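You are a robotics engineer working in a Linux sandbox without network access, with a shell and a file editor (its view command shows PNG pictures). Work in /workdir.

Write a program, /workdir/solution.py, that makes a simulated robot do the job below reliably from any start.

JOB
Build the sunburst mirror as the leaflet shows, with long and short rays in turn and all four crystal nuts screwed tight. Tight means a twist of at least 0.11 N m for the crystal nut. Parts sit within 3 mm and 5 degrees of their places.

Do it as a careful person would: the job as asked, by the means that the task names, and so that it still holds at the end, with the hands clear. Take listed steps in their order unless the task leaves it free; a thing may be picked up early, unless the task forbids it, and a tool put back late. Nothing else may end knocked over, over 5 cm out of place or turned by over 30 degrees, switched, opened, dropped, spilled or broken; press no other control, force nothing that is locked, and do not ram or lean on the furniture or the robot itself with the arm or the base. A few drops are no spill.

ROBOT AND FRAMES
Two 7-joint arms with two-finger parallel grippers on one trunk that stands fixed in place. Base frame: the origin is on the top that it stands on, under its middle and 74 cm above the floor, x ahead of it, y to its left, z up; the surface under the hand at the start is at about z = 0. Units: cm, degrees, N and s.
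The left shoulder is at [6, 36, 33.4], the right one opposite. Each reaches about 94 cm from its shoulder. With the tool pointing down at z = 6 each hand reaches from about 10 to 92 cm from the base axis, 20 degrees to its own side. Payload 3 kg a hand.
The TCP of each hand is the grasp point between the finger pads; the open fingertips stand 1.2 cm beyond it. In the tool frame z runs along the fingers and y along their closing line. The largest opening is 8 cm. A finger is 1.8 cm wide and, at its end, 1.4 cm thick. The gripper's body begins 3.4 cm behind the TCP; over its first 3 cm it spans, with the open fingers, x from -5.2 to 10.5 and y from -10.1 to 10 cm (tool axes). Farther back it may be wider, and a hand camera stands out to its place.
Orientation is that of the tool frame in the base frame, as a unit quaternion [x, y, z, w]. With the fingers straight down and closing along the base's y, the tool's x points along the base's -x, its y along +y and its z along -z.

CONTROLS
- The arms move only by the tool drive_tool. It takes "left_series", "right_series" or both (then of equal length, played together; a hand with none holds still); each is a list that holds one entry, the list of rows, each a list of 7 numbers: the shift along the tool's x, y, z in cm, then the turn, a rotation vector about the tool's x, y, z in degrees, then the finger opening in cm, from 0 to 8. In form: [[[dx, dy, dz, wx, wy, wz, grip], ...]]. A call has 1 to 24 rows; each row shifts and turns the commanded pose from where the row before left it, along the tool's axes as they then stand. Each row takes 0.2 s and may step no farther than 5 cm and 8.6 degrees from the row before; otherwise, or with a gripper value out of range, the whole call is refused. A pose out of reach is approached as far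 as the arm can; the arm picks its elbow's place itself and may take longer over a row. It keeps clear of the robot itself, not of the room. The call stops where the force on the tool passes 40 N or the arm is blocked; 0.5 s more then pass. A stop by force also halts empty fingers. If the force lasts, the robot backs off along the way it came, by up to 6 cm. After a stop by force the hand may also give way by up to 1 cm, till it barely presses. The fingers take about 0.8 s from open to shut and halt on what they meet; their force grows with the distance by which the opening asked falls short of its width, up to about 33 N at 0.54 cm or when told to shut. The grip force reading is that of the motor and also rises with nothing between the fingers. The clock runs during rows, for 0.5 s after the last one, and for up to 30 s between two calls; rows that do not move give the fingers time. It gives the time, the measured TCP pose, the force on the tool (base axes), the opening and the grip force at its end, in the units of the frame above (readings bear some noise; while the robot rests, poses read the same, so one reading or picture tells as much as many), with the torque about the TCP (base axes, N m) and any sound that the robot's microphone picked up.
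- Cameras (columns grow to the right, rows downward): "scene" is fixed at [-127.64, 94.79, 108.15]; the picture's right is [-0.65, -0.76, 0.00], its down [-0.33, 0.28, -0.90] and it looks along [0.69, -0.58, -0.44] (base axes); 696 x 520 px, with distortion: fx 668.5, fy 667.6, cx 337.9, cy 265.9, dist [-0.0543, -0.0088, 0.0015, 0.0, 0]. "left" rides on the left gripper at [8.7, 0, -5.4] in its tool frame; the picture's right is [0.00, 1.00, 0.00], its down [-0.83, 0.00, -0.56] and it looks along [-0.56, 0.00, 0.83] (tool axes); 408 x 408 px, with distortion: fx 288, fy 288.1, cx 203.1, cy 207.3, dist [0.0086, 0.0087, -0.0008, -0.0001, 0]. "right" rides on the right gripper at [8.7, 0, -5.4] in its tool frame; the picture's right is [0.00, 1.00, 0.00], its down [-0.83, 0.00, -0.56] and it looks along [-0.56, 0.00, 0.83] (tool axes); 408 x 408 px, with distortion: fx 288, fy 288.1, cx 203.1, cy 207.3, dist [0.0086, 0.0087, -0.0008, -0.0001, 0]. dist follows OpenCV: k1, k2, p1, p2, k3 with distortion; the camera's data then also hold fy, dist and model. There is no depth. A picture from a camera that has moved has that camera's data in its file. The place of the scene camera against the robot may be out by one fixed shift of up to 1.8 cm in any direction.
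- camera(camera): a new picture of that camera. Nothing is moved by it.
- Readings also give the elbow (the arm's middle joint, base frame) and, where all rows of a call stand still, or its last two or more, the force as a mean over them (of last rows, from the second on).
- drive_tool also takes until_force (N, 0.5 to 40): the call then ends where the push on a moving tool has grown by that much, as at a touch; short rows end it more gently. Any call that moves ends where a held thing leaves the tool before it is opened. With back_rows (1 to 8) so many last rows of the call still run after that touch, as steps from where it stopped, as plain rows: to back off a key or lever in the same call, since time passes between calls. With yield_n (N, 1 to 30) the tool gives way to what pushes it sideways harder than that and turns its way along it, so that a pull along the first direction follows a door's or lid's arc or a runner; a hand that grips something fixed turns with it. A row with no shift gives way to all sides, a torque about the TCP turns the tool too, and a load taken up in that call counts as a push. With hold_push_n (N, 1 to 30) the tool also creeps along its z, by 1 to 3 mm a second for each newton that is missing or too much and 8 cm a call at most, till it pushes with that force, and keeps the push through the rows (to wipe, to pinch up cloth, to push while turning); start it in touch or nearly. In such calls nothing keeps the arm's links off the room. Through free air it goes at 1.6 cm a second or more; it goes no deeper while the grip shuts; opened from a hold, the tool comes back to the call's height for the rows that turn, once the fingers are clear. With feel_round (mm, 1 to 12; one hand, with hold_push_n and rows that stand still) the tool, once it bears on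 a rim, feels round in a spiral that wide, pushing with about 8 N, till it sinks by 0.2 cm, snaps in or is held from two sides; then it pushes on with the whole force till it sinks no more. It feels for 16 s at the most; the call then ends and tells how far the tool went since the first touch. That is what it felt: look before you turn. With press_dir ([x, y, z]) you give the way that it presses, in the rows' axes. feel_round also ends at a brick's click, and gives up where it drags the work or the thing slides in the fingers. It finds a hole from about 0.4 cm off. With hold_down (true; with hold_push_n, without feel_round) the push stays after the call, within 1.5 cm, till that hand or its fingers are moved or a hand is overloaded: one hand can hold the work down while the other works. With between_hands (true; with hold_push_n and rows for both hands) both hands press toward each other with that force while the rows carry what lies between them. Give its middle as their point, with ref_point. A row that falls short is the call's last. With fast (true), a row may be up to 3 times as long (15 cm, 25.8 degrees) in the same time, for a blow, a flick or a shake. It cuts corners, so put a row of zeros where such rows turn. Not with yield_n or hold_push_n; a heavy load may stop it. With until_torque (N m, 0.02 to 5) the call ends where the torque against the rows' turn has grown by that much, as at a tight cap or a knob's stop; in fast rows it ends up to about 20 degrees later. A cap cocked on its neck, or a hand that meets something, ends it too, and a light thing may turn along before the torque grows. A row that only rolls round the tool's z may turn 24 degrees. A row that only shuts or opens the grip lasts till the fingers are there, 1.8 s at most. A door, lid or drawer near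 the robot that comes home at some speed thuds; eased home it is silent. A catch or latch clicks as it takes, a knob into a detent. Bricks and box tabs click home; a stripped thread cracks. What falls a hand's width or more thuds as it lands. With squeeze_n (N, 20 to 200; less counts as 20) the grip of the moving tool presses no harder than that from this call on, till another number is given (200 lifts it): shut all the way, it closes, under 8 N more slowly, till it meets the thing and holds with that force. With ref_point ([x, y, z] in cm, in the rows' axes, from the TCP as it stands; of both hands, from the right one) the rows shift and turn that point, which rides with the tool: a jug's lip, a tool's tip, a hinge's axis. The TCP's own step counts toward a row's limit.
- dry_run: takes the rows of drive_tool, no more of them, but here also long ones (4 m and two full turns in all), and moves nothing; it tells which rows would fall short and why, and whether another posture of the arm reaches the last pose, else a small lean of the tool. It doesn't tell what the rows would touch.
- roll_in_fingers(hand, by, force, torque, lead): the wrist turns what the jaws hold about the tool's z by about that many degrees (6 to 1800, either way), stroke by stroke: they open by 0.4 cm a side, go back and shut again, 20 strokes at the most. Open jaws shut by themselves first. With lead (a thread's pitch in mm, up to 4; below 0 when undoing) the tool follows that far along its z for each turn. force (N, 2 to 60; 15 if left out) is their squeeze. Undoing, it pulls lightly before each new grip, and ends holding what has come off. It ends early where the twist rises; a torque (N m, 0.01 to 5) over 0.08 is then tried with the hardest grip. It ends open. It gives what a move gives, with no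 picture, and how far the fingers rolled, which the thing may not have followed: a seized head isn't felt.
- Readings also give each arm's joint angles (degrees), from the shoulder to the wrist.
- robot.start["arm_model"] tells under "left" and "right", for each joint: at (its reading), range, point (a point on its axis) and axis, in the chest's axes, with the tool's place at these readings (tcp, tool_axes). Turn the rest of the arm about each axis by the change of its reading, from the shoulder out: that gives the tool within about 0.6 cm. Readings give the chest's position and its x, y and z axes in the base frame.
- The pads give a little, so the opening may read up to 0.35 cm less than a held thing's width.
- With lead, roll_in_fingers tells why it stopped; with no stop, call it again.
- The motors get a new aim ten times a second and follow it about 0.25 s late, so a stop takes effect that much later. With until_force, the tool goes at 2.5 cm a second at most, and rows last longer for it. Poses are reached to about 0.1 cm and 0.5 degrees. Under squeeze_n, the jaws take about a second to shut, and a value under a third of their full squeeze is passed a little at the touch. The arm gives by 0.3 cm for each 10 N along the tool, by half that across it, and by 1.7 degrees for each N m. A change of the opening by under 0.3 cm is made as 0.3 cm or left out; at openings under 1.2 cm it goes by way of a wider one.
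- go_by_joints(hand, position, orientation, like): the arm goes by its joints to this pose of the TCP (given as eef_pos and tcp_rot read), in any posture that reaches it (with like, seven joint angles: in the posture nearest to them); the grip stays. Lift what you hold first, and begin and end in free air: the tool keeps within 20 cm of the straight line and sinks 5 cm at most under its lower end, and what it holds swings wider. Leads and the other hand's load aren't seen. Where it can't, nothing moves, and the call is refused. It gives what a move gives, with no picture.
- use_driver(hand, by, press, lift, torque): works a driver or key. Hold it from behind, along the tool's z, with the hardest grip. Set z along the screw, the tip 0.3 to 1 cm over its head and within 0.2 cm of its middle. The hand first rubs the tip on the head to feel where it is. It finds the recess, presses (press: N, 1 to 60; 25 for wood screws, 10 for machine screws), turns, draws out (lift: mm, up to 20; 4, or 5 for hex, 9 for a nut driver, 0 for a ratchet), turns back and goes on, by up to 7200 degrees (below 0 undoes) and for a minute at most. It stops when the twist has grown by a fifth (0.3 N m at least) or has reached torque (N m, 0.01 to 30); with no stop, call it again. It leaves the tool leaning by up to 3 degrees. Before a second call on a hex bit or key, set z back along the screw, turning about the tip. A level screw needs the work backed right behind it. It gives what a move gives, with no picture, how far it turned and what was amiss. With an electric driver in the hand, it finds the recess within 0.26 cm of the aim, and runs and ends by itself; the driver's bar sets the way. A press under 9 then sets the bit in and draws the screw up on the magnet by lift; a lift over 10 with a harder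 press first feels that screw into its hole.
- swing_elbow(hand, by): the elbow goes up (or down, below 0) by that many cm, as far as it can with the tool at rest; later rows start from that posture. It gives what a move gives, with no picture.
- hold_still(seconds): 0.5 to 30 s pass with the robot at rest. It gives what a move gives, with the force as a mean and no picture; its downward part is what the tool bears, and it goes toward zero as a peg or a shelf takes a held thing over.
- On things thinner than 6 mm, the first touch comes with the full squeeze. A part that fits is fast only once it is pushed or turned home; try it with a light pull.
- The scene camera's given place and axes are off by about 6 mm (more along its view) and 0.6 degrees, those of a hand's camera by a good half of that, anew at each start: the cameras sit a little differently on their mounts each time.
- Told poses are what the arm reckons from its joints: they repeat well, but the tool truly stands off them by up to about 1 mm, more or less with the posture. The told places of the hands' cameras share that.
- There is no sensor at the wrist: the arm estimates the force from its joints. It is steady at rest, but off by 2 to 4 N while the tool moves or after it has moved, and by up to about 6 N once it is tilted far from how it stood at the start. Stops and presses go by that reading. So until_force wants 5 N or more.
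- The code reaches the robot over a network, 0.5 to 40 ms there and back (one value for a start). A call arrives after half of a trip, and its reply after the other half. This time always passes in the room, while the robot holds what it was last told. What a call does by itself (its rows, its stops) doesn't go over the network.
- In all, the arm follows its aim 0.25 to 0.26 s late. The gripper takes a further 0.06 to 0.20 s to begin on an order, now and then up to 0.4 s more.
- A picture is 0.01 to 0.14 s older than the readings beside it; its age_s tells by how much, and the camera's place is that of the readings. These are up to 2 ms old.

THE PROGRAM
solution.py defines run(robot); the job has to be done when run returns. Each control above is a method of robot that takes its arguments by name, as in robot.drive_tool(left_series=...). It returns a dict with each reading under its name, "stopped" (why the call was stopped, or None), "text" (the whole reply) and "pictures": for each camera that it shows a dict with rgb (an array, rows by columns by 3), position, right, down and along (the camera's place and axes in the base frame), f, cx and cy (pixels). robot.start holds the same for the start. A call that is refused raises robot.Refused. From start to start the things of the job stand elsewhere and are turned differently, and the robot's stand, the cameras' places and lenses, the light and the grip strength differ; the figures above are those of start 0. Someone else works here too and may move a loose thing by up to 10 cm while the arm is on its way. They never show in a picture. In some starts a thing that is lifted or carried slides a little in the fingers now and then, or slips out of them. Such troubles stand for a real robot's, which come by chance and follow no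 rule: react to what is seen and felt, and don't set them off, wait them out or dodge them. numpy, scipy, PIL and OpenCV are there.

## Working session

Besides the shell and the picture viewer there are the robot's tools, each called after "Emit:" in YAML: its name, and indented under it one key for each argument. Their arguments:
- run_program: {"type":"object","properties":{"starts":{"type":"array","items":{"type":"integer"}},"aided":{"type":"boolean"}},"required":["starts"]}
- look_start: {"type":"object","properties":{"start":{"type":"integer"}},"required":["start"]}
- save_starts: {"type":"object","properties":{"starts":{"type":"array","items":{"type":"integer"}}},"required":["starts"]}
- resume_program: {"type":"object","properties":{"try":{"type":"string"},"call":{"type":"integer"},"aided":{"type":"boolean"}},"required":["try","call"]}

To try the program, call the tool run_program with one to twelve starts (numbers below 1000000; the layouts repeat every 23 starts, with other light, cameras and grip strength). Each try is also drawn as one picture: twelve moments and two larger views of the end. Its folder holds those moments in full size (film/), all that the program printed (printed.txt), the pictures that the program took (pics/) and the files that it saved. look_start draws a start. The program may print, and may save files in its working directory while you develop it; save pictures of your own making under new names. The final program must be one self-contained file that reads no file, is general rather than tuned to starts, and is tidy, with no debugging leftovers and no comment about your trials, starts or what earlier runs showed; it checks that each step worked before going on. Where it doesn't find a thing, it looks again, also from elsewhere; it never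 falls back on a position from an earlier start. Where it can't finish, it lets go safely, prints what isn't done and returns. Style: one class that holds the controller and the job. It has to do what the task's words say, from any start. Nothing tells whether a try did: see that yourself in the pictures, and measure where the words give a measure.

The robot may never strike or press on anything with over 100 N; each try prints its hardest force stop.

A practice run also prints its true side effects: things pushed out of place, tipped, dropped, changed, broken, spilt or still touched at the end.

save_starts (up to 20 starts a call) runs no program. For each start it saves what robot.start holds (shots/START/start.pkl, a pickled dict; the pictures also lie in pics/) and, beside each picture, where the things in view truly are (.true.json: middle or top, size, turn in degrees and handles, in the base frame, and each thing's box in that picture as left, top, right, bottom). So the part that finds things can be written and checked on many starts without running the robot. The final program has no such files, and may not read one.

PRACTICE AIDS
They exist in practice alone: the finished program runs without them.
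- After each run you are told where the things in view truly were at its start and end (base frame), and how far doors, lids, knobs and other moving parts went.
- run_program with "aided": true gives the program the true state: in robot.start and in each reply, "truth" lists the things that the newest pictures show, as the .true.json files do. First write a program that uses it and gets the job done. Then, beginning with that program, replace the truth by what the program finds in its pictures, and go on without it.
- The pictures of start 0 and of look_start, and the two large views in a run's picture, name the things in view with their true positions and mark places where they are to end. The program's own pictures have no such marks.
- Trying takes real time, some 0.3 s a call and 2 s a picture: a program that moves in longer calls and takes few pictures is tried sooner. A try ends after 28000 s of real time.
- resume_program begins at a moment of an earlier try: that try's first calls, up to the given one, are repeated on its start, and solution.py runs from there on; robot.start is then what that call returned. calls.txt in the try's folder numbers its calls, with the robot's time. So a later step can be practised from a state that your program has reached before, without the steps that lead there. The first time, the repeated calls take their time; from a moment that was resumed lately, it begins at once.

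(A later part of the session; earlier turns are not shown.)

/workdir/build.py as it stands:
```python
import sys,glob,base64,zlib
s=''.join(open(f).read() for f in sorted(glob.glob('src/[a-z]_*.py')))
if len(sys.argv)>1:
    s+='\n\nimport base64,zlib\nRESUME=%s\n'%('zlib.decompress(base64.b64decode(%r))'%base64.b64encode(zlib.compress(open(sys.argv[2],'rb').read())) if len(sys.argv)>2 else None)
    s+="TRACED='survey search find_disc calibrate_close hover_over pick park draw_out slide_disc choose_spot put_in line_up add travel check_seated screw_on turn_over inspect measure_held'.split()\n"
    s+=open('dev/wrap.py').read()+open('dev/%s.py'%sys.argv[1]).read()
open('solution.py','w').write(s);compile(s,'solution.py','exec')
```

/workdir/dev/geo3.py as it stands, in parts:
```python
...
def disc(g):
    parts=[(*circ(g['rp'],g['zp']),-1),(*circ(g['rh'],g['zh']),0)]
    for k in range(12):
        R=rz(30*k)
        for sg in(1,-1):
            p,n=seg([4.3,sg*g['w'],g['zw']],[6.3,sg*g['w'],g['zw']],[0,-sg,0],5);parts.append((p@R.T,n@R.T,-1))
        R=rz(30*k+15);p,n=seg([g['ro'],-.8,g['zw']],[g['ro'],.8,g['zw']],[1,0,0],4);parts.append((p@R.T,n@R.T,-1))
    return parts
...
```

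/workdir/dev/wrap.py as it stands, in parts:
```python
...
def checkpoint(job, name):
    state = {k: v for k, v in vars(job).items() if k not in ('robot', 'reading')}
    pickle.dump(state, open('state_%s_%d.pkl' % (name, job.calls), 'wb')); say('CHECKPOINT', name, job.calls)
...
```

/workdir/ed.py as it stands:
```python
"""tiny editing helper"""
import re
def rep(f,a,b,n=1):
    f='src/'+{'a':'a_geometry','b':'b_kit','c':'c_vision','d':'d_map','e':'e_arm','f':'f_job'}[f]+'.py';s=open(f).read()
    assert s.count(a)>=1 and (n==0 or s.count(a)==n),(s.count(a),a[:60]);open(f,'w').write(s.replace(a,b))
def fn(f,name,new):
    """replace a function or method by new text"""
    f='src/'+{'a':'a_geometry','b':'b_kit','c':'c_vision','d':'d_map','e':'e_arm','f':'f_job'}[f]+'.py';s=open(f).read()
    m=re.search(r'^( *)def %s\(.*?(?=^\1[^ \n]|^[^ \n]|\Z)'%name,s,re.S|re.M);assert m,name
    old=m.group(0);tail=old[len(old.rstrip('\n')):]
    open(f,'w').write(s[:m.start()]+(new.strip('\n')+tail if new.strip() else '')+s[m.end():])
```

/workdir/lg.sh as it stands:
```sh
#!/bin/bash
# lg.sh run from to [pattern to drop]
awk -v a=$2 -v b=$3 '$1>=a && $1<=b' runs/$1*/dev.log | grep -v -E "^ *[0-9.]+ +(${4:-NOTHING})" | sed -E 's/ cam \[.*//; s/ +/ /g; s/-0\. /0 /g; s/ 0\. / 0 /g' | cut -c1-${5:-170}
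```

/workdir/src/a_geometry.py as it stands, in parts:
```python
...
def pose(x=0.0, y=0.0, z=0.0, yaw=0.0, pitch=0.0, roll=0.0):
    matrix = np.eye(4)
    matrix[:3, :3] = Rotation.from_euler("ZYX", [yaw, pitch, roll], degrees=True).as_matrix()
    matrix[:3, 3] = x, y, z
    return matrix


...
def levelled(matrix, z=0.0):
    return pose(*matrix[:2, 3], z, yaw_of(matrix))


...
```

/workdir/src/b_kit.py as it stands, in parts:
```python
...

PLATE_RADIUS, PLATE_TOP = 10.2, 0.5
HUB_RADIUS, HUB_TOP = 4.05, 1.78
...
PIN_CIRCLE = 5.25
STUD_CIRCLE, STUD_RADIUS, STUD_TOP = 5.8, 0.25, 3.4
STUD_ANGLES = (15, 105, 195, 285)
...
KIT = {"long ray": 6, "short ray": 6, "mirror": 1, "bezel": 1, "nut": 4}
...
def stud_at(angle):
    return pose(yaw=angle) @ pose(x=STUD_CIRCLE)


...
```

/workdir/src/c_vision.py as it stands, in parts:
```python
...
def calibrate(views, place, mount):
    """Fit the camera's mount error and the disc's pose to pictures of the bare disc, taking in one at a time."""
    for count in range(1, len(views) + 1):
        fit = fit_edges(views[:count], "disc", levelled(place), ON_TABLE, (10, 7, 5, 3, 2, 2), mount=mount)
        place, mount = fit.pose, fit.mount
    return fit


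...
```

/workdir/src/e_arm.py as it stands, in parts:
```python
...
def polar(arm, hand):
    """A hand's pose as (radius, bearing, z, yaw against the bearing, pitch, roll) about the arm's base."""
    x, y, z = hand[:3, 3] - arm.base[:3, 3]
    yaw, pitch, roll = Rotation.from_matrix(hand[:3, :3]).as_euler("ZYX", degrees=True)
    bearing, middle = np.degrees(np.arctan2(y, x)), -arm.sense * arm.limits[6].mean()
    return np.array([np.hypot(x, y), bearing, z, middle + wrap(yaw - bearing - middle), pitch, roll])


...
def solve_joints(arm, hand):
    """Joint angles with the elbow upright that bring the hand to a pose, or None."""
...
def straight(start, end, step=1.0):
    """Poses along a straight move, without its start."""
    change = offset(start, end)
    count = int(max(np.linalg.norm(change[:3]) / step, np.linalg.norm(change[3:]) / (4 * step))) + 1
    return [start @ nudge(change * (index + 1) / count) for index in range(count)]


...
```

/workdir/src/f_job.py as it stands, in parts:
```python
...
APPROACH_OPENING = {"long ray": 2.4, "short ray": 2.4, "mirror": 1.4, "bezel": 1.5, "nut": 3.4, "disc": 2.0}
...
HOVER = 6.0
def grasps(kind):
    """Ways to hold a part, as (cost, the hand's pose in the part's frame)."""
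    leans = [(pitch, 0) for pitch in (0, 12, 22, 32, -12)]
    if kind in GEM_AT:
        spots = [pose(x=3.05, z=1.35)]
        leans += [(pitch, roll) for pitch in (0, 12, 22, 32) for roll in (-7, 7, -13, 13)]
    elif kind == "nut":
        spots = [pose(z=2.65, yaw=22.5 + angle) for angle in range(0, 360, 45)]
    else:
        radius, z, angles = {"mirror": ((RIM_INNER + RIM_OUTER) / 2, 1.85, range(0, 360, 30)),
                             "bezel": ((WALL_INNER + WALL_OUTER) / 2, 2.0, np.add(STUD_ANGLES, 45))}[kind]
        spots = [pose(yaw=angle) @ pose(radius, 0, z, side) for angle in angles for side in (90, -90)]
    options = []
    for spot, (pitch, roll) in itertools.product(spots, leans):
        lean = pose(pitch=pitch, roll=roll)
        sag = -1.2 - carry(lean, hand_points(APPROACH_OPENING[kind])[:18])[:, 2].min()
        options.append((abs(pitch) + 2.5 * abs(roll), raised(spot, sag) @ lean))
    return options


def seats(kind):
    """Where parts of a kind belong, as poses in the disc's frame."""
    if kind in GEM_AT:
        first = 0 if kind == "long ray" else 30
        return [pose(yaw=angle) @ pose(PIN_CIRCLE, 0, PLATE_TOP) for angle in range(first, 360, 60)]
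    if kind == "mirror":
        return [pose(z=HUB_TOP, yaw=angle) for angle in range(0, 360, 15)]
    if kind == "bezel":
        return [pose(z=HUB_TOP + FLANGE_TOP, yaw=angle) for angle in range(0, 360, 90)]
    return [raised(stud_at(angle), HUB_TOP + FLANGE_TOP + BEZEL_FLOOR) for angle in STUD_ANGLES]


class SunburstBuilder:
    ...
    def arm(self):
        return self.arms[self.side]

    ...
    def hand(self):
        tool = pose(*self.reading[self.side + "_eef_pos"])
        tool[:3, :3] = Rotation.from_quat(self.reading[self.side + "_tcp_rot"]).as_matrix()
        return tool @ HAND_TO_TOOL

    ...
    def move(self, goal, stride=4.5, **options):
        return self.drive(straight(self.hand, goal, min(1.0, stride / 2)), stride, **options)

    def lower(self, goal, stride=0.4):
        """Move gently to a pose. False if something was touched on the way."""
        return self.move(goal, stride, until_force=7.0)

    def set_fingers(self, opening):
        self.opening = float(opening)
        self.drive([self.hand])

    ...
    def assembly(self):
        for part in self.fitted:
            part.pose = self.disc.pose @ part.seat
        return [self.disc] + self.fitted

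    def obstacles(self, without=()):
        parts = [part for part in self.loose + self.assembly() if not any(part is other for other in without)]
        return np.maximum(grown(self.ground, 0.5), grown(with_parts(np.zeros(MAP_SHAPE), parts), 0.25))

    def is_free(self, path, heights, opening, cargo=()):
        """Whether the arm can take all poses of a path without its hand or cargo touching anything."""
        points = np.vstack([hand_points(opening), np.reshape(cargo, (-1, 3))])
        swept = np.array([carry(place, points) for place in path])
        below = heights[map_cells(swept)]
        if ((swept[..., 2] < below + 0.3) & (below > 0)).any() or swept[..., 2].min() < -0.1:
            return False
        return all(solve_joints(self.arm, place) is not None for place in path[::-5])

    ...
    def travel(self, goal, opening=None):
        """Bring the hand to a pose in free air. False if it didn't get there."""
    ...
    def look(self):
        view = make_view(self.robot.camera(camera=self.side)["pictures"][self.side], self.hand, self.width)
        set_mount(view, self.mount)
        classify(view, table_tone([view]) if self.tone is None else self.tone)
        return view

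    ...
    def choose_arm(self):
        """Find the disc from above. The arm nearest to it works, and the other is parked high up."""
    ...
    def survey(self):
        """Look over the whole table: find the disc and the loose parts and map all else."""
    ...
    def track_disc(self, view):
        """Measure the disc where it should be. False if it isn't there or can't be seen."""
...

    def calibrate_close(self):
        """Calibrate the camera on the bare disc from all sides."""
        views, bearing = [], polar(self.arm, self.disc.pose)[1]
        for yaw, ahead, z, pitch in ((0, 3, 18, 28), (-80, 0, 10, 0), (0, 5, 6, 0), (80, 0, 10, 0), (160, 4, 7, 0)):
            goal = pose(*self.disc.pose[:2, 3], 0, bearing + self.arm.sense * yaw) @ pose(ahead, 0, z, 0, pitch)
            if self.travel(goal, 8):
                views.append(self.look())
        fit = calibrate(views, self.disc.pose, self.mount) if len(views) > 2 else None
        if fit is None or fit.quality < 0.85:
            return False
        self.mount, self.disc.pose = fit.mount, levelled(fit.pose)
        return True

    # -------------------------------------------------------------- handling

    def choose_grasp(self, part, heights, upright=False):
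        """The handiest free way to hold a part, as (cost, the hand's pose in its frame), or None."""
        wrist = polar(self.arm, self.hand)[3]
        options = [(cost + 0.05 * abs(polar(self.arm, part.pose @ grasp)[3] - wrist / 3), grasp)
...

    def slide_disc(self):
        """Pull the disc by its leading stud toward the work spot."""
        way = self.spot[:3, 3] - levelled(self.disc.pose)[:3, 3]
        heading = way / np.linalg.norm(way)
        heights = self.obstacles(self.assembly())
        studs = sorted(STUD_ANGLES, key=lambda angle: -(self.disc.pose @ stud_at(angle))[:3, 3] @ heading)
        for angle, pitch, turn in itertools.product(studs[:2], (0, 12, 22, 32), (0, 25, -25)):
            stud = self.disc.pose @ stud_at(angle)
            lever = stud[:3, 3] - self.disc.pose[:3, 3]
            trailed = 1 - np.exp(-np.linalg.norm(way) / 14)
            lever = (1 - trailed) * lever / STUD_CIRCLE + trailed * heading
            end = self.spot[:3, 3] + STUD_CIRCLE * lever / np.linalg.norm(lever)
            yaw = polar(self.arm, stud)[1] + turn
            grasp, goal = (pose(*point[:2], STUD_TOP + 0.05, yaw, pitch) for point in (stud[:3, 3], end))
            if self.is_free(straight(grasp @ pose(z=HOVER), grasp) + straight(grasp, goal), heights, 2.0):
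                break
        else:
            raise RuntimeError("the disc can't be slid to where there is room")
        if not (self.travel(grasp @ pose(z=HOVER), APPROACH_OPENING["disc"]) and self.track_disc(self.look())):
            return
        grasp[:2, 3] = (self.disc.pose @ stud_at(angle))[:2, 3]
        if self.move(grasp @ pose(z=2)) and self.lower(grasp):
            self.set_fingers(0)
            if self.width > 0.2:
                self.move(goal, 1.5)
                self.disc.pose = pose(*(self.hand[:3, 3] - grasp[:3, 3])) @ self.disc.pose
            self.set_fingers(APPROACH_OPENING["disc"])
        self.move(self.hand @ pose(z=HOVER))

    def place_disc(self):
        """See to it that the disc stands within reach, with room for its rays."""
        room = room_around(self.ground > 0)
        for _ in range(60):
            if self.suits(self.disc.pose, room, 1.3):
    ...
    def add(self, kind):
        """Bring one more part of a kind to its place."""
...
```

```bash
cd /workdir && export OMP_NUM_THREADS=1 OPENBLAS_NUM_THREADS=1 && grep -E "look" runs/010_start0/dev.log | tail -8 | cut -c1-30 | tr '\n' ' '; python dev/vw.py 010_start0 -3 -2 -1 -6; ./lg.sh 010_start4 60 300 "look|travel|measure_held|hover_over|<hover|<measure|fit long|fit short" | grep -A9 slide_disc | head -50
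```

```text
 247.0       look v39 cam [-8.  254.1       look v40 cam [-8.  255.2       look v41 cam [-8.  260.9       look v42 cam [-8.  263.3       look v43 cam [-8.  270.7       look v44 cam [-8.  271.7       look v45 cam [-8.  277.3       look v46 cam [-8.  147.7 slide_disc
 149.1 .104 swing (13.38,15.23,6.40 y56.8 t12.1) w2.44 F [0.2, 0.9, -0.4] T -0.12 q [ 27 15 125 25] | right hand out of reach, approached as far as the arm can: row 1
 152.7 .105 drive 15 (31.38,-32.64,9.24 y7.0 t21.6) w2.04 F [0.2, 0.8, -1.0] T -0.05 q [ -6 -12 167 2] 
 152.7 fit disc q1.00 n231 d [-0.05 0.18 0.03 -0.03 0.03 0.15] (23.86,-34.72,0.03 y4.7 t0.0) 
 153.7 .107 drive 2 (30.11,-32.73,5.33 y7.7 t22.2) w2.04 F [1.1, -0.1, 1.2] T -0.07 q [ 3 -12 168 -1] 
 155.7 .108 drive 7 (29.29,-32.80,3.39 y7.0 t21.9) w2.04 F [-0.2, 0.0, 1.5] T -0.02 q [ 8 -14 169 -3] 
 157.0 .109 drive 2 (29.31,-32.85,3.38 y7.1 t21.8) w0.44 F [-0.2, -2.2, 1.1] T -0.01 q [ 8 -14 169 -4] 
 161.1 .110 drive 24 (42.72,-9.47,3.40 y7.1 t22.0) w0.00 F [-1.9, -1.3, -0.6] T -0.09 q [ 27 -1 130 14] stopped in row 19 (right hand): the held thing left the tool; the 
 162.2 .111 drive 2 (42.74,-9.45,3.40 y7.1 t22.0) w2.00 F [-0.8, -2.1, -0.6] T -0.13 q [ 27 -1 130 14] 
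 163.3 .112 drive 3 (44.95,-9.11,8.98 y7.1 t22.0) w2.00 F [-0.5, -0.2, -0.7] T -0.22 q [ 21 -2 127 16] 
--
 164.9 slide_disc
 166.7 .115 drive 5 (39.94,-11.66,9.49 y35.6 t0.2) w2.00 F [0.1, 0.2, 0.1] T 0.04 q [ 8 2 153 0] 
 166.7 fit disc q1.00 n192 d [ 0 0.07 0.11 -0.07 0.16 0.04] (37.47,-16.87,0.11 y50.1 t0.2) 
 167.8 .117 drive 2 (39.96,-11.65,5.39 y35.5 t0.3) w2.00 F [-0.8, -1.0, 0.2] T 0.05 q [ 15 1 152 2] 
 169.5 .118 drive 6 (39.92,-11.62,3.50 y35.5 t0.3) w2.00 F [0.5, 0.2, 0.6] T 0.03 q [ 19 1 151 2] 
 170.8 .119 drive 2 (39.99,-11.70,3.49 y35.4 t0.2) w0.44 F [1.7, -2.6, 0.3] T -0.04 q [ 19 1 151 2] 
 172.4 .120 drive 13 (44.30,-4.74,3.51 y35.4 t0.2) w0.00 F [-1.2, 0.3, 1.0] T -0.04 q [ 26 0 136 4] stopped in row 6 (right hand): the held thing left the tool; the comma
 173.8 .121 drive 2 (44.28,-4.75,3.49 y35.4 t0.2) w2.00 F [-0.8, 0.3, 0.5] T -0.05 q [ 26 0 137 4] 
 174.9 .122 drive 3 (44.34,-4.75,9.48 y35.4 t0.2) w2.00 F [-0.5, 0.6, -2.1] T -0.11 q [ 16 0 138 4] 
 174.9 find_disc
--
 176.3 slide_disc
 178.1 .125 drive 5 (42.01,-7.36,9.43 y38.5 t0.3) w2.00 F [1.0, -0.3, 0.6] T 0.07 q [ 13 2 145 1] 
 178.1 fit disc q1.00 n199 d [ 0.02 0.09 0.11 -0.06 0.14 0.06] (39.59,-12.52,0.11 y51.2 t0.2) 
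 179.1 .127 drive 2 (41.93,-7.15,5.47 y38.8 t0.1) w2.00 F [0.3, 0.5, 0.6] T 0.02 q [ 19 2 144 1] 
 181.1 .128 drive 7 (41.88,-7.24,3.39 y38.2 t0.2) w2.00 F [-0.4, -0.3, 2.8] T 0.09 q [ 23 1 143 2] 
 182.4 .129 drive 2 (41.99,-7.34,3.40 y37.9 t0.1) w0.44 F [1.1, -2.4, 1.1] T -0.03 q [ 23 1 143 2] 
 183.8 .130 drive 10 (45.59,-2.03,3.40 y38.6 t0.3) w0.00 F [0.6, -0.2, 0.6] T -0.08 q [ 28 1 131 2] stopped in row 5 (right hand): the held thing left the tool; the comma
 185.2 .131 drive 2 (45.56,-2.02,3.39 y38.6 t0.3) w2.00 F [0.3, -0.1, 0.5] T -0.05 q [ 28 1 131 2] 
 186.3 .132 drive 3 (45.63,-1.99,9.41 y38.6 t0.3) w2.00 F [0.3, -0.9, -1.6] T -0.01 q [ 20 1 133 2] 
 186.3 find_disc
--
 187.7 slide_disc
 189.5 .135 drive 5 (43.30,-4.48,9.43 y40.2 t0.3) w2.00 F [-0.7, -0.1, 0.7] T 0.05 q [ 16 2 140 0] 
 189.5 fit disc q1.00 n195 d [ 0.02 0.05 0.12 -0.06 0.14 0.07] (40.93,-9.81,0.12 y51.9 t0.2) 
 190.5 .137 drive 2 (43.22,-4.45,5.41 y40.2 t0.3) w2.00 F [-1.5, 0.8, 0.4] T -0.02 q [ 22 2 139 2] 
 192.2 .138 drive 6 (43.19,-4.52,3.46 y40.2 t0.3) w2.00 F [-0.6, 0.9, 1.6] T 0.09 q [ 25 2 138 2] 
 193.4 .139 drive 2 (43.25,-4.60,3.47 y39.9 t0.1) w0.44 F [1.5, -3.0, -1.0] T -0.06 q [ 25 2 138 2] 
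 194.9 .140 drive 8 (47.82,1.30,3.53 y40.0 t0.3) w0.00 F [-2.3, -0.6, -0.6] T 0.0 q [ 32 1 123 2] stopped in row 6 (right hand): the held thing left the tool; the command
 196.2 .141 drive 2 (47.81,1.28,3.52 y40.0 t0.2) w2.00 F [-1.5, -0.4, -0.1] T -0.05 q [ 32 1 123 2] 
 197.4 .142 drive 3 (47.83,1.28,9.53 y40.0 t0.2) w2.00 F [-1.2, 0.0, -2.4] T -0.08 q [ 24 1 125 2] 
 197.4 find_disc
--
 198.8 slide_disc
 200.6 .145 drive 5 (45.41,-1.15,9.47 y41.5 t0.3) w2.00 F [0.6, -0.6, 0.7] T 0.06 q [ 20 2 132 2] 
 200.6 fit disc q1.00 n197 d [-0.01 0.05 0.1 -0.05 0.13 0.08] (42.81,-6.40,0.10 y49.6 t0.1) 
 201.6 .147 drive 2 (45.26,-1.14,5.39 y41.5 t0.3) w2.00 F [0.5, 0.0, 0.2] T -0.06 q [ 26 2 132 2] 
 203.4 .148 drive 6 (45.32,-1.16,3.48 y41.5 t0.2) w2.00 F [-0.9, -0.4, 0.4] T 0.1 q [ 29 2 130 2] 
 204.9 .149 drive 2 (45.44,-1.28,3.48 y41.3 t0.2) w0.44 F [1.7, -3.1, 0.3] T 0.04 q [ 29 2 130 2] 
```

View /workdir/v/a.png

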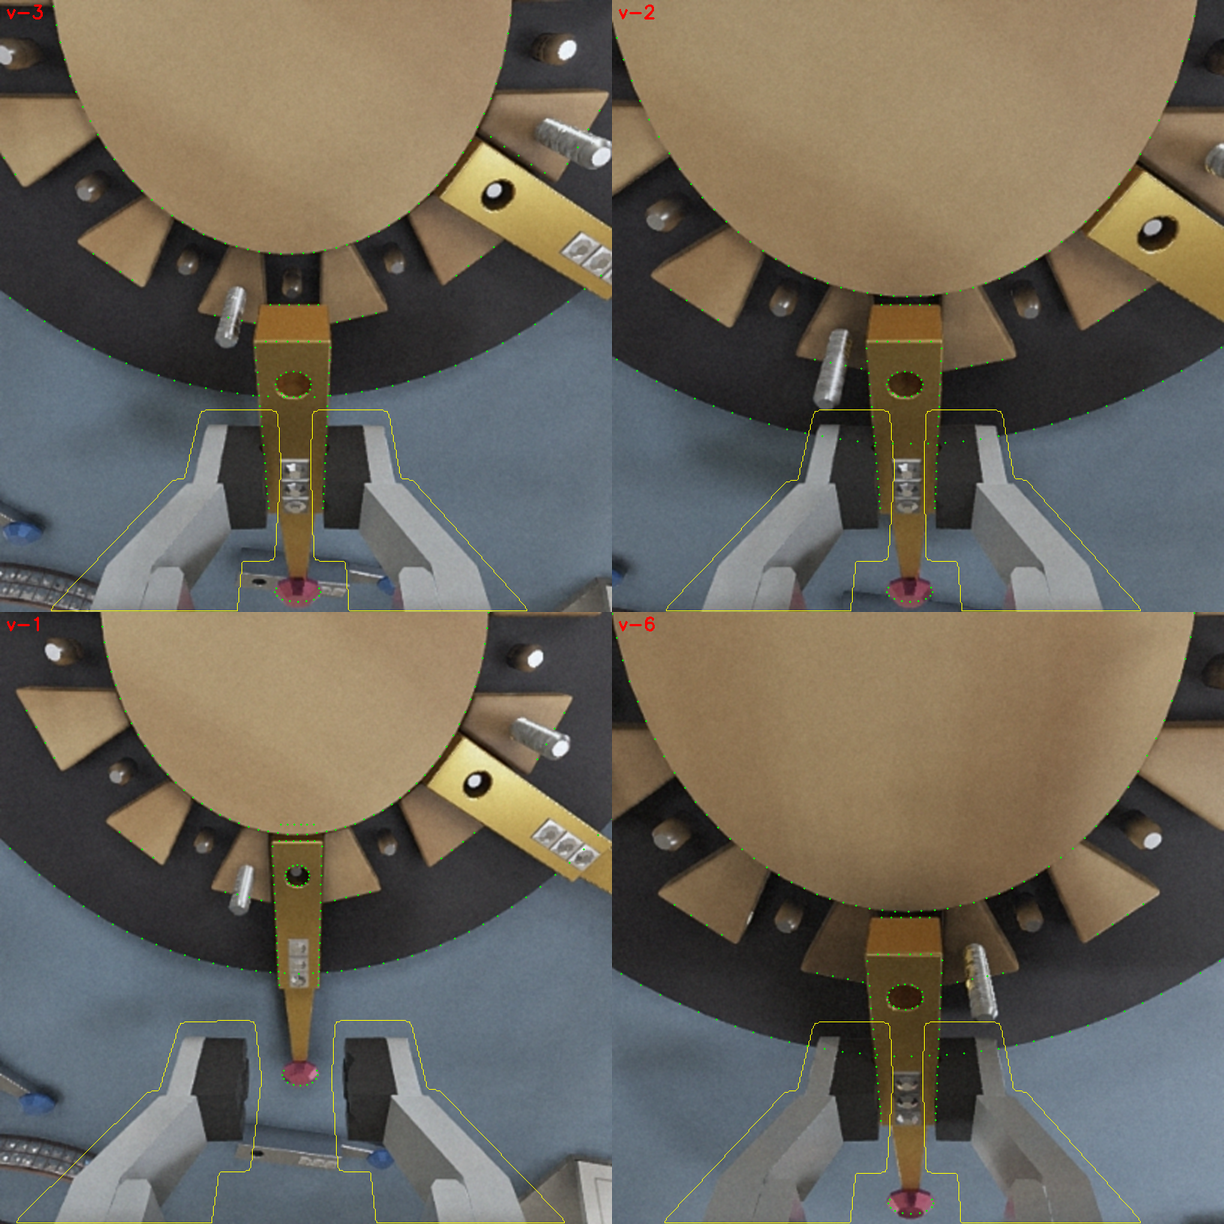

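```bash
cd /workdir && export OMP_NUM_THREADS=1 OPENBLAS_NUM_THREADS=1 && cat > /tmp/e.py <<'EOF'
import sys;sys.path.insert(0,'.')
from ed import *
rep('b','PLATE_RADIUS, PLATE_TOP = 10.2, 0.5','PLATE_RADIUS, PLATE_TOP, SLOT_FLOOR = 10.2, 0.5, 0.6')
rep('f','pose(PIN_CIRCLE, 0, PLATE_TOP)','pose(PIN_CIRCLE, 0, SLOT_FLOOR)')
rep('f','pose(z=2.65, yaw=22.5 + angle)','pose(z=2.9, yaw=22.5 + angle)')
fn('f','calibrate_close','''
    def calibrate_close(self):
        """Calibrate the camera on the bare disc, from all sides that the arm can reach."""
        views, bearing = [], polar(self.arm, self.disc.pose)[1]
        for yaw, z in ((0, 18), (-70, 9), (0, 6), (70, 9), (150, 7)):
            side = pose(*self.disc.pose[:2, 3], 0, bearing + self.arm.sense * yaw)
            goals = [side @ pose(ahead + z * np.tan(np.radians(pitch)), 0, z, 0, pitch) for ahead in (0, 4, 8)
                     for pitch in ((28, 35) if z > 10 else (0, 12, 24))]
            heights = self.obstacles()
            goal = next((goal for goal in goals if self.is_free([goal], heights, 8)), None)
            if goal is not None and self.travel(goal, 8):
                views.append(self.look())
        fit = calibrate(views, self.disc.pose, self.mount) if len(views) > 1 else None
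        if fit is None or fit.quality < 0.85:
            return False
        self.mount, self.disc.pose = fit.mount, levelled(fit.pose)
        return True
''')
fn('f','slide_disc','''
    def slide_disc(self):
        """Pull the disc by a leading stud toward the work spot, with a finger squarely behind the stud."""
        way = self.spot[:3, 3] - levelled(self.disc.pose)[:3, 3]
        heading, heights, options = way / np.linalg.norm(way), self.obstacles(self.assembly()), []
        trailed = 1 - np.exp(-np.linalg.norm(way) / 20)
        for angle, pitch, side, askew in itertools.product(STUD_ANGLES, (0, 12, 22, 32), (90, -90), range(-60, 61, 15)):
            stud = self.disc.pose @ stud_at(angle)
            lever = (stud[:3, 3] - self.disc.pose[:3, 3]) / STUD_CIRCLE
            lead = lever @ heading
            lever = (1 - trailed) * lever + trailed * heading
            end = self.spot[:3, 3] + STUD_CIRCLE * lever / np.linalg.norm(lever)
            yaw = np.degrees(np.arctan2(way[1], way[0])) + side + askew
            grasp, goal = (pose(*point[:2], STUD_TOP + 0.05, yaw, pitch) for point in (stud[:3, 3], end))
            if lead > 0:
                options.append((abs(askew) + 0.5 * pitch - 60 * lead + 0.1 * abs(polar(self.arm, grasp)[3]),
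                                angle, grasp, goal))
        for _, angle, grasp, goal in sorted(options, key=lambda option: option[0]):
            if self.is_free(straight(goal, grasp) + straight(grasp, grasp @ pose(z=HOVER)), heights, 2.0):
                break
        else:
            raise RuntimeError("the disc can't be slid to where there is room")
        if not (self.travel(grasp @ pose(z=HOVER), APPROACH_OPENING["disc"]) and self.track_disc(self.look())):
            return
        grasp[:2, 3] = (self.disc.pose @ stud_at(angle))[:2, 3]
        if self.move(grasp @ pose(z=2)) and self.lower(grasp):
            self.set_fingers(0)
            if self.width > 0.2:
                self.move(goal, 1.1)
                self.disc.pose = pose(*(self.hand[:3, 3] - grasp[:3, 3])) @ self.disc.pose
            self.set_fingers(APPROACH_OPENING["disc"])
        self.move(self.hand @ pose(z=HOVER))
''')
rep('f','''        return all(solve_joints(self.arm, place) is not None for place in path[::-5])''',
'''        return all(solve_joints(self.arm, place) is not None for place in path[::-4] + path[:1])''')
EOF
python /tmp/e.py; cat > dev/m2.py <<'EOF'
def main(j):
    j.choose_arm();j.survey();j.calibrate_close();checkpoint(j,'survey');j.place_disc();j.calibrate_close();checkpoint(j,'placed')
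    for kind,count in KIT.items():
        if kind=='nut': break
        for _ in range(count): j.add(kind)
        checkpoint(j,kind.split()[0])
EOF
python build.py m2 && echo built
```

```text
built
```

Emit:
run_program:
  starts: [0,4]

```text
start 0: the program ran to its end; ended at 836 s after 607 calls; force stops 0; side effects: none; picture: runs/011_start0/film.png
truly, at the start (base frame, cm): backing disc middle [28.7, -44.5, 1.7], turned -92.0 degrees; long gold ray middle [17.9, -26.0, 0.6], turned 106.0 degrees; short silver ray middle [23.9, -16.4, 0.6], turned 81.0 degrees; long gold ray middle [28.1, -17.4, 0.6], turned 94.0 degrees; short silver ray middle [33.3, -22.8, 0.6], turned 91.0 degrees; long gold ray middle [37.6, -18.9, 0.6], turned 88.0 degrees; short silver ray middle [43.0, -30.3, 0.6], turned 97.0 degrees; long gold ray middle [15.0, -58.8, 0.6], turned -95.0 degrees; short silver ray middle [20.9, -62.8, 0.6], turned -85.0 degrees; long gold ray middle [26.7, -65.4, 0.6], turned -93.0 degrees; short silver ray middle [30.4, -62.4, 0.6], turned -86.0 degrees; long gold ray middle [36.4, -68.5, 0.6], turned -97.0 degrees; short silver ray middle [41.5, -66.5, 0.6], turned -84.0 degrees; gold-rimmed mirror middle [36.7, -85.5, 0.8], turned -112.0 degrees; copper bezel middle [27.0, 0.4, 0.8], turned -57.0 degrees; crystal nut middle [28.8, -74.8, 1.6], turned -54.0 degrees
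truly, at the end (base frame, cm): backing disc middle [29.2, -3.9, 1.7], turned -106.0 degrees; long gold ray middle [19.4, -6.3, 1.2], turned -167.0 degrees; short silver ray middle [27.1, 4.5, 1.2], turned 104.0 degrees; long gold ray middle [32.0, 5.9, 1.2], turned 74.0 degrees; short silver ray middle [35.5, 2.1, 1.2], turned 44.0 degrees; long gold ray middle [39.0, -1.4, 1.2], turned 14.0 degrees; short silver ray middle [22.9, -9.8, 1.2], turned -136.0 degrees; long gold ray middle [26.4, -13.6, 1.2], turned -106.0 degrees; short silver ray middle [37.5, -6.3, 1.2], turned -16.0 degrees; long gold ray middle [36.2, -11.2, 1.2], turned -46.0 degrees; short silver ray middle [31.2, -12.3, 1.2], turned -76.0 degrees; long gold ray middle [22.2, 3.4, 1.2], turned 134.0 degrees; short silver ray middle [20.9, -1.5, 1.2], turned 164.0 degrees; gold-rimmed mirror middle [37.4, -29.0, 0.8], turned -88.0 degrees; crystal nut middle [28.8, -74.8, 1.6], turned -54.0 degrees; crystal nut middle [15.4, -75.3, 1.6], turned -112.0 degrees
 1479, in run
    try: main(job)
         ~~~~^^^^^
  File "solution.py", line 1490, in main
    for _ in range(count): j.add(kind)
                           ~~~~~^^^^^^
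  File "solution.py", line 1433, in g
    try: r = f(self, *a, **k)
             ~^^^^^^^^^^^^^^^
  File "solution.py", line 1394, in add
    raise RuntimeError(f"a {kind} would not go in")
RuntimeError: a mirror would not go in

t 836.2 fitted 12 cpu 47

start 4: the program ran to its end; ended at 837 s after 579 calls; force stops 0; side effects: none; picture: runs/011_start4/film.png
truly, at the start (base frame, cm): backing disc middle [23.9, -34.9, 1.7], turned -86.0 degrees; long gold ray middle [15.6, -13.8, 0.6], turned 56.0 degrees; short silver ray middle [25.0, -17.6, 0.6], turned 84.0 degrees; long gold ray middle [28.9, -9.1, 0.6], turned 92.0 degrees; short silver ray middle [34.5, -16.9, 0.6], turned 112.0 degrees; long gold ray middle [37.3, -4.9, 0.6], turned 87.0 degrees; short silver ray middle [42.9, -11.7, 0.6], turned 73.0 degrees; short silver ray middle [22.8, -57.1, 0.6], turned -65.0 degrees; long gold ray middle [28.5, -60.5, 0.6], turned -84.0 degrees; short silver ray middle [32.2, -56.9, 0.6], turned -90.0 degrees; long gold ray middle [36.3, -58.3, 0.6], turned -80.0 degrees; short silver ray middle [41.2, -56.9, 0.6], turned -90.0 degrees; gold-rimmed mirror middle [36.2, -75.5, 0.8], turned -82.0 degrees; copper bezel middle [21.6, 8.3, 0.8], turned -80.0 degrees; crystal nut middle [22.5, -66.3, 1.6], turned -122.0 degrees; crystal nut middle [26.1, -72.9, 1.6], turned -95.0 degrees
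truly, at the end (base frame, cm): backing disc middle [47.3, -2.3, 1.7], turned -48.0 degrees; long gold ray middle [37.8, 0.9, 1.2], turned 161.0 degrees; short silver ray middle [53.1, -8.7, 1.2], turned -47.0 degrees; long gold ray middle [57.0, -5.4, 1.2], turned -18.0 degrees; short silver ray middle [55.8, -0.5, 1.2], turned 12.0 degrees; long gold ray middle [54.8, 4.5, 1.2], turned 42.0 degrees; short silver ray middle [50.0, 5.9, 1.2], turned 73.0 degrees; long gold ray middle [39.8, -9.0, 1.2], turned -138.0 degrees; short silver ray middle [38.9, -4.1, 1.2], turned -168.0 degrees; long gold ray middle [45.2, 7.7, 1.2], turned 102.0 degrees; short silver ray middle [41.6, 4.2, 1.2], turned 132.0 degrees; long gold ray middle [49.4, -12.1, 1.2], turned -79.0 degrees; short silver ray middle [44.6, -10.4, 1.2], turned -108.0 degrees; gold-rimmed mirror middle [41.5, -27.6, 0.8], turned 160.0 degrees; copper bezel middle [21.6, 8.3, 0.8], turned -80.0 degrees; copper stem middle [37.5, 35.5, 6.3], turned -90.0 degrees
 1479, in run
    try: main(job)
         ~~~~^^^^^
  File "solution.py", line 1490, in main
    for _ in range(count): j.add(kind)
                           ~~~~~^^^^^^
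  File "solution.py", line 1433, in g
    try: r = f(self, *a, **k)
             ~^^^^^^^^^^^^^^^
  File "solution.py", line 1394, in add
    raise RuntimeError(f"a {kind} would not go in")
RuntimeError: a mirror would not go in

t 836.6 fitted 12 cpu 46
```

```bash
cd /workdir; grep CHECKPOINT runs/011_start*/dev.log; t=$(grep "CHECKPOINT short" runs/011_start0/dev.log | awk '{print $1}'); ./lg.sh 011_start0 $t 1000 "travel|measure_held|hover_over|<hover|<measure" | head -42
```

```text
runs/011_start0/dev.log:  71.2 CHECKPOINT survey 51
runs/011_start0/dev.log: 226.3 CHECKPOINT placed 154
runs/011_start0/dev.log: 382.5 CHECKPOINT long 263
runs/011_start0/dev.log: 539.4 CHECKPOINT short 378
runs/011_start0/dev.log: 836.2 CHECKPOINT end 607
runs/011_start4/dev.log:  76.6 CHECKPOINT survey 52
runs/011_start4/dev.log: 212.4 CHECKPOINT placed 144
runs/011_start4/dev.log: 374.9 CHECKPOINT long 254
runs/011_start4/dev.log: 576.9 CHECKPOINT short 390
runs/011_start4/dev.log: 836.6 CHECKPOINT end 579
 539.4 .377 drive 4 (23.13,-9.60,6.98 y-136.5 t0.2) w2.40 F [-0.4, 1.2, 0.0] T 0.04 q [ 3 39 170 -156] 
 539.4 check_seated short ray(25.36,-7.52,1.92 y-136.2 t0.2)
 539.4 look v91
 539.4 fit disc q1.00 n65 d [-0.01 -0.01 -0.01 -0.04 -0.07 0.01] (29.21,-3.91,-0.01 y73.7 t0.1) 
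 539.4 fit short ray q0.89 n75 d [-0.06 -0.05 0.23 -0.35 1.14 -0.25] (25.42,-7.46,0.81 y-136.6 t1.3) 
 539.4 <check_seated v? cpu0
 539.4 <put_in v? cpu0
 539.4 CHECKPOINT short 378
 539.4 add mirror
 539.4 pick mirror(36.56,-85.53,0.00 y-1.6 t0.0)
 545.0 .379 drive 24 (40.08,-43.02,7.49 y86.5 t0.5) w1.40 F [0.2, 1.0, 1.3] T 0.07 q [ 4 0 165 -100] 
 549.7 .380 drive 21 (36.55,-81.35,7.65 y-1.8 t0.3) w1.40 F [1.1, 0.9, 1.4] T 0.13 q [ 27 -19 127 -67] 
 549.7 look v92
 549.7 fit mirror q0.76 n111 d [ 0.06 -0.12 0 0 0 -0.66] (36.66,-85.42,-0.00 y-2.2 t0.0) 
 549.7 fit mirror q0.79 n112 d [ 0.1 0.12 0 0 0 0.96] (36.66,-85.41,-0.00 y-0.6 t0.0) 
 550.6 .382 drive 2 (36.66,-81.24,4.05 y-0.3 t0.0) w1.40 F [0.6, -0.2, 0.6] T 0.18 q [ 32 -18 126 -71] 
 552.5 .383 drive 7 (36.74,-81.27,1.87 y-0.9 t0.1) w1.40 F [1.0, 1.1, 1.2] T 0.02 q [ 35 -16 124 -71] 
 553.8 .384 drive 2 (36.74,-81.27,1.87 y-0.9 t0.0) w0.40 F [0.8, 0.8, 1.3] T 0.02 q [ 35 -16 124 -72] 
 554.9 .385 drive 3 (36.71,-81.20,5.80 y-0.5 t0.1) w0.40 F [0.1, 1.0, 0.0] T -0.16 q [ 29 -19 126 -70] 
 554.9 put_in
 560.5 .386 drive 24 (25.57,-2.21,6.26 y43.5 t0.3) w0.40 F [1.6, -0.5, 0.0] T 0.08 q [ 12 15 157 26] 
 561.4 .387 drive 2 (26.35,-0.87,5.50 y43.5 t0.3) w0.40 F [1.5, 0.5, -0.1] T 0.1 q [ 15 14 153 27] 
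 561.4 line_up (0.00,0.00,1.78 y-30.0 t0.0) 2.12
 561.4 look v93
 561.4 fit mirror q0.98 n42 d [ 0.02 0.02 -0.07 -0.12 -0.27 0 ] (29.21,-3.88,3.54 y43.5 t0.1) 
 561.4 fit disc q1.00 n21 d [0 0.06 -0.03 -0.02 0.01 0 ] (29.15,-3.90,-0.03 y73.7 t0.0) 
 561.4 <line_up False cpu0
 561.4 park
 564.0 .389 drive 8 (36.19,-25.05,5.63 y20.1 t0.3) w0.40 F [0.5, 0.1, 1.7] T 0.01 q [ 6 4 168 5] 
 564.0 look v94
 564.0 fit mirror q0.98 n43 d [ 0.02 -0.01 -0.01 -0.14 -0.13 0 ] (37.64,-28.97,3.69 y20.2 t0.5) 
 564.9 .391 drive 2 (36.02,-25.09,2.97 y20.2 t0.5) w0.40 F [-0.5, -0.2, 1.3] T -0.03 q [ 14 1 167 6] 
 566.6 .392 drive 6 (36.05,-25.04,2.00 y19.7 t0.5) w0.40 F [1.3, 0.4, 1.6] T 0.04 q [ 16 0 166 6] 
 567.7 .393 drive 2 (36.05,-25.04,2.00 y19.7 t0.5) w1.40 F [1.4, 0.8, 2.3] T 0.02 q [ 16 0 166 6] 
 569.0 .394 drive 4 (36.06,-25.06,6.95 y19.7 t0.5) w1.40 F [-0.1, 0.7, 1.2] T 0.14 q [ 3 11 169 1] 
 569.0 find_disc
 571.4 .395 drive 9 (32.11,0.16,22.05 y54.2 t24.9) w1.40 F [1.8, -0.7, 1.7] T -0.15 q [ 6 29 126 2] 
 571.4 look v95
 571.4 fit disc q1.00 n133 d [ 0 0 0 -0.01 -0.01 0.03] (29.21,-3.90,0.00 y73.3 t0.0) 
 571.4 pick mirror(37.49,-28.98,0.00 y20.0 t0.0)
 574.0 .397 drive 9 (36.05,-25.20,7.89 y20.0 t0.1) w1.40 F [0.6, 0.7, 1.8] T 0.13 q [ 0 12 170 0] 
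 574.0 look v96
```

```bash
cd /workdir && export OMP_NUM_THREADS=1 OPENBLAS_NUM_THREADS=1 && python dev/vw.py 011_start0 91 92 93 95; for s in 0 4; do grep -E "^ *[0-9.]+ +(pick|park|put_in|draw_out|slide_disc|search)" runs/011_start$s/dev.log | awk '$1<580{printf "%s ", substr($2,1,4)}'; echo; grep -E "stopped in" runs/011_start$s/dev.log | grep -v "changed by" | cut -c1-220; done
```

```text
pick park pick park pick pick park pick park pick park pick draw pick park slid pick put_ pick put_ pick put_ pick put_ pick put_ pick put_ park pick put_ pick put_ pick put_ pick put_ pick put_ pick put_ pick draw pick put_ park pick put_ pick put_ park pick put_ 
pick park pick park pick park sear pick park pick park pick park slid pick put_ pick put_ pick put_ pick put_ pick put_ pick put_ park pick put_ pick put_ park pick put_ pick put_ pick put_ pick put_ pick put_ pick draw pick sear pick put_ pick 
 119.4     .84 drive 9 (34.54,-6.70,5.26 y51.6 t0.3) w0.00 F [0.3, -1.6, -0.7] T -0.15 q [ 16  16 152  10] stopped in row 3 (right hand): the held thing left the tool; the commanded pose is now the measured one
 721.9     .490 drive 3 (18.24,-5.81,5.86 y59.2 t0.3) w0.00 F [0.1, 0.9, -2.8] T -0.15 q [  8  31 166  30] stopped in row 3 (right hand): the held thing left the tool; the commanded pose is now the measured one
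```

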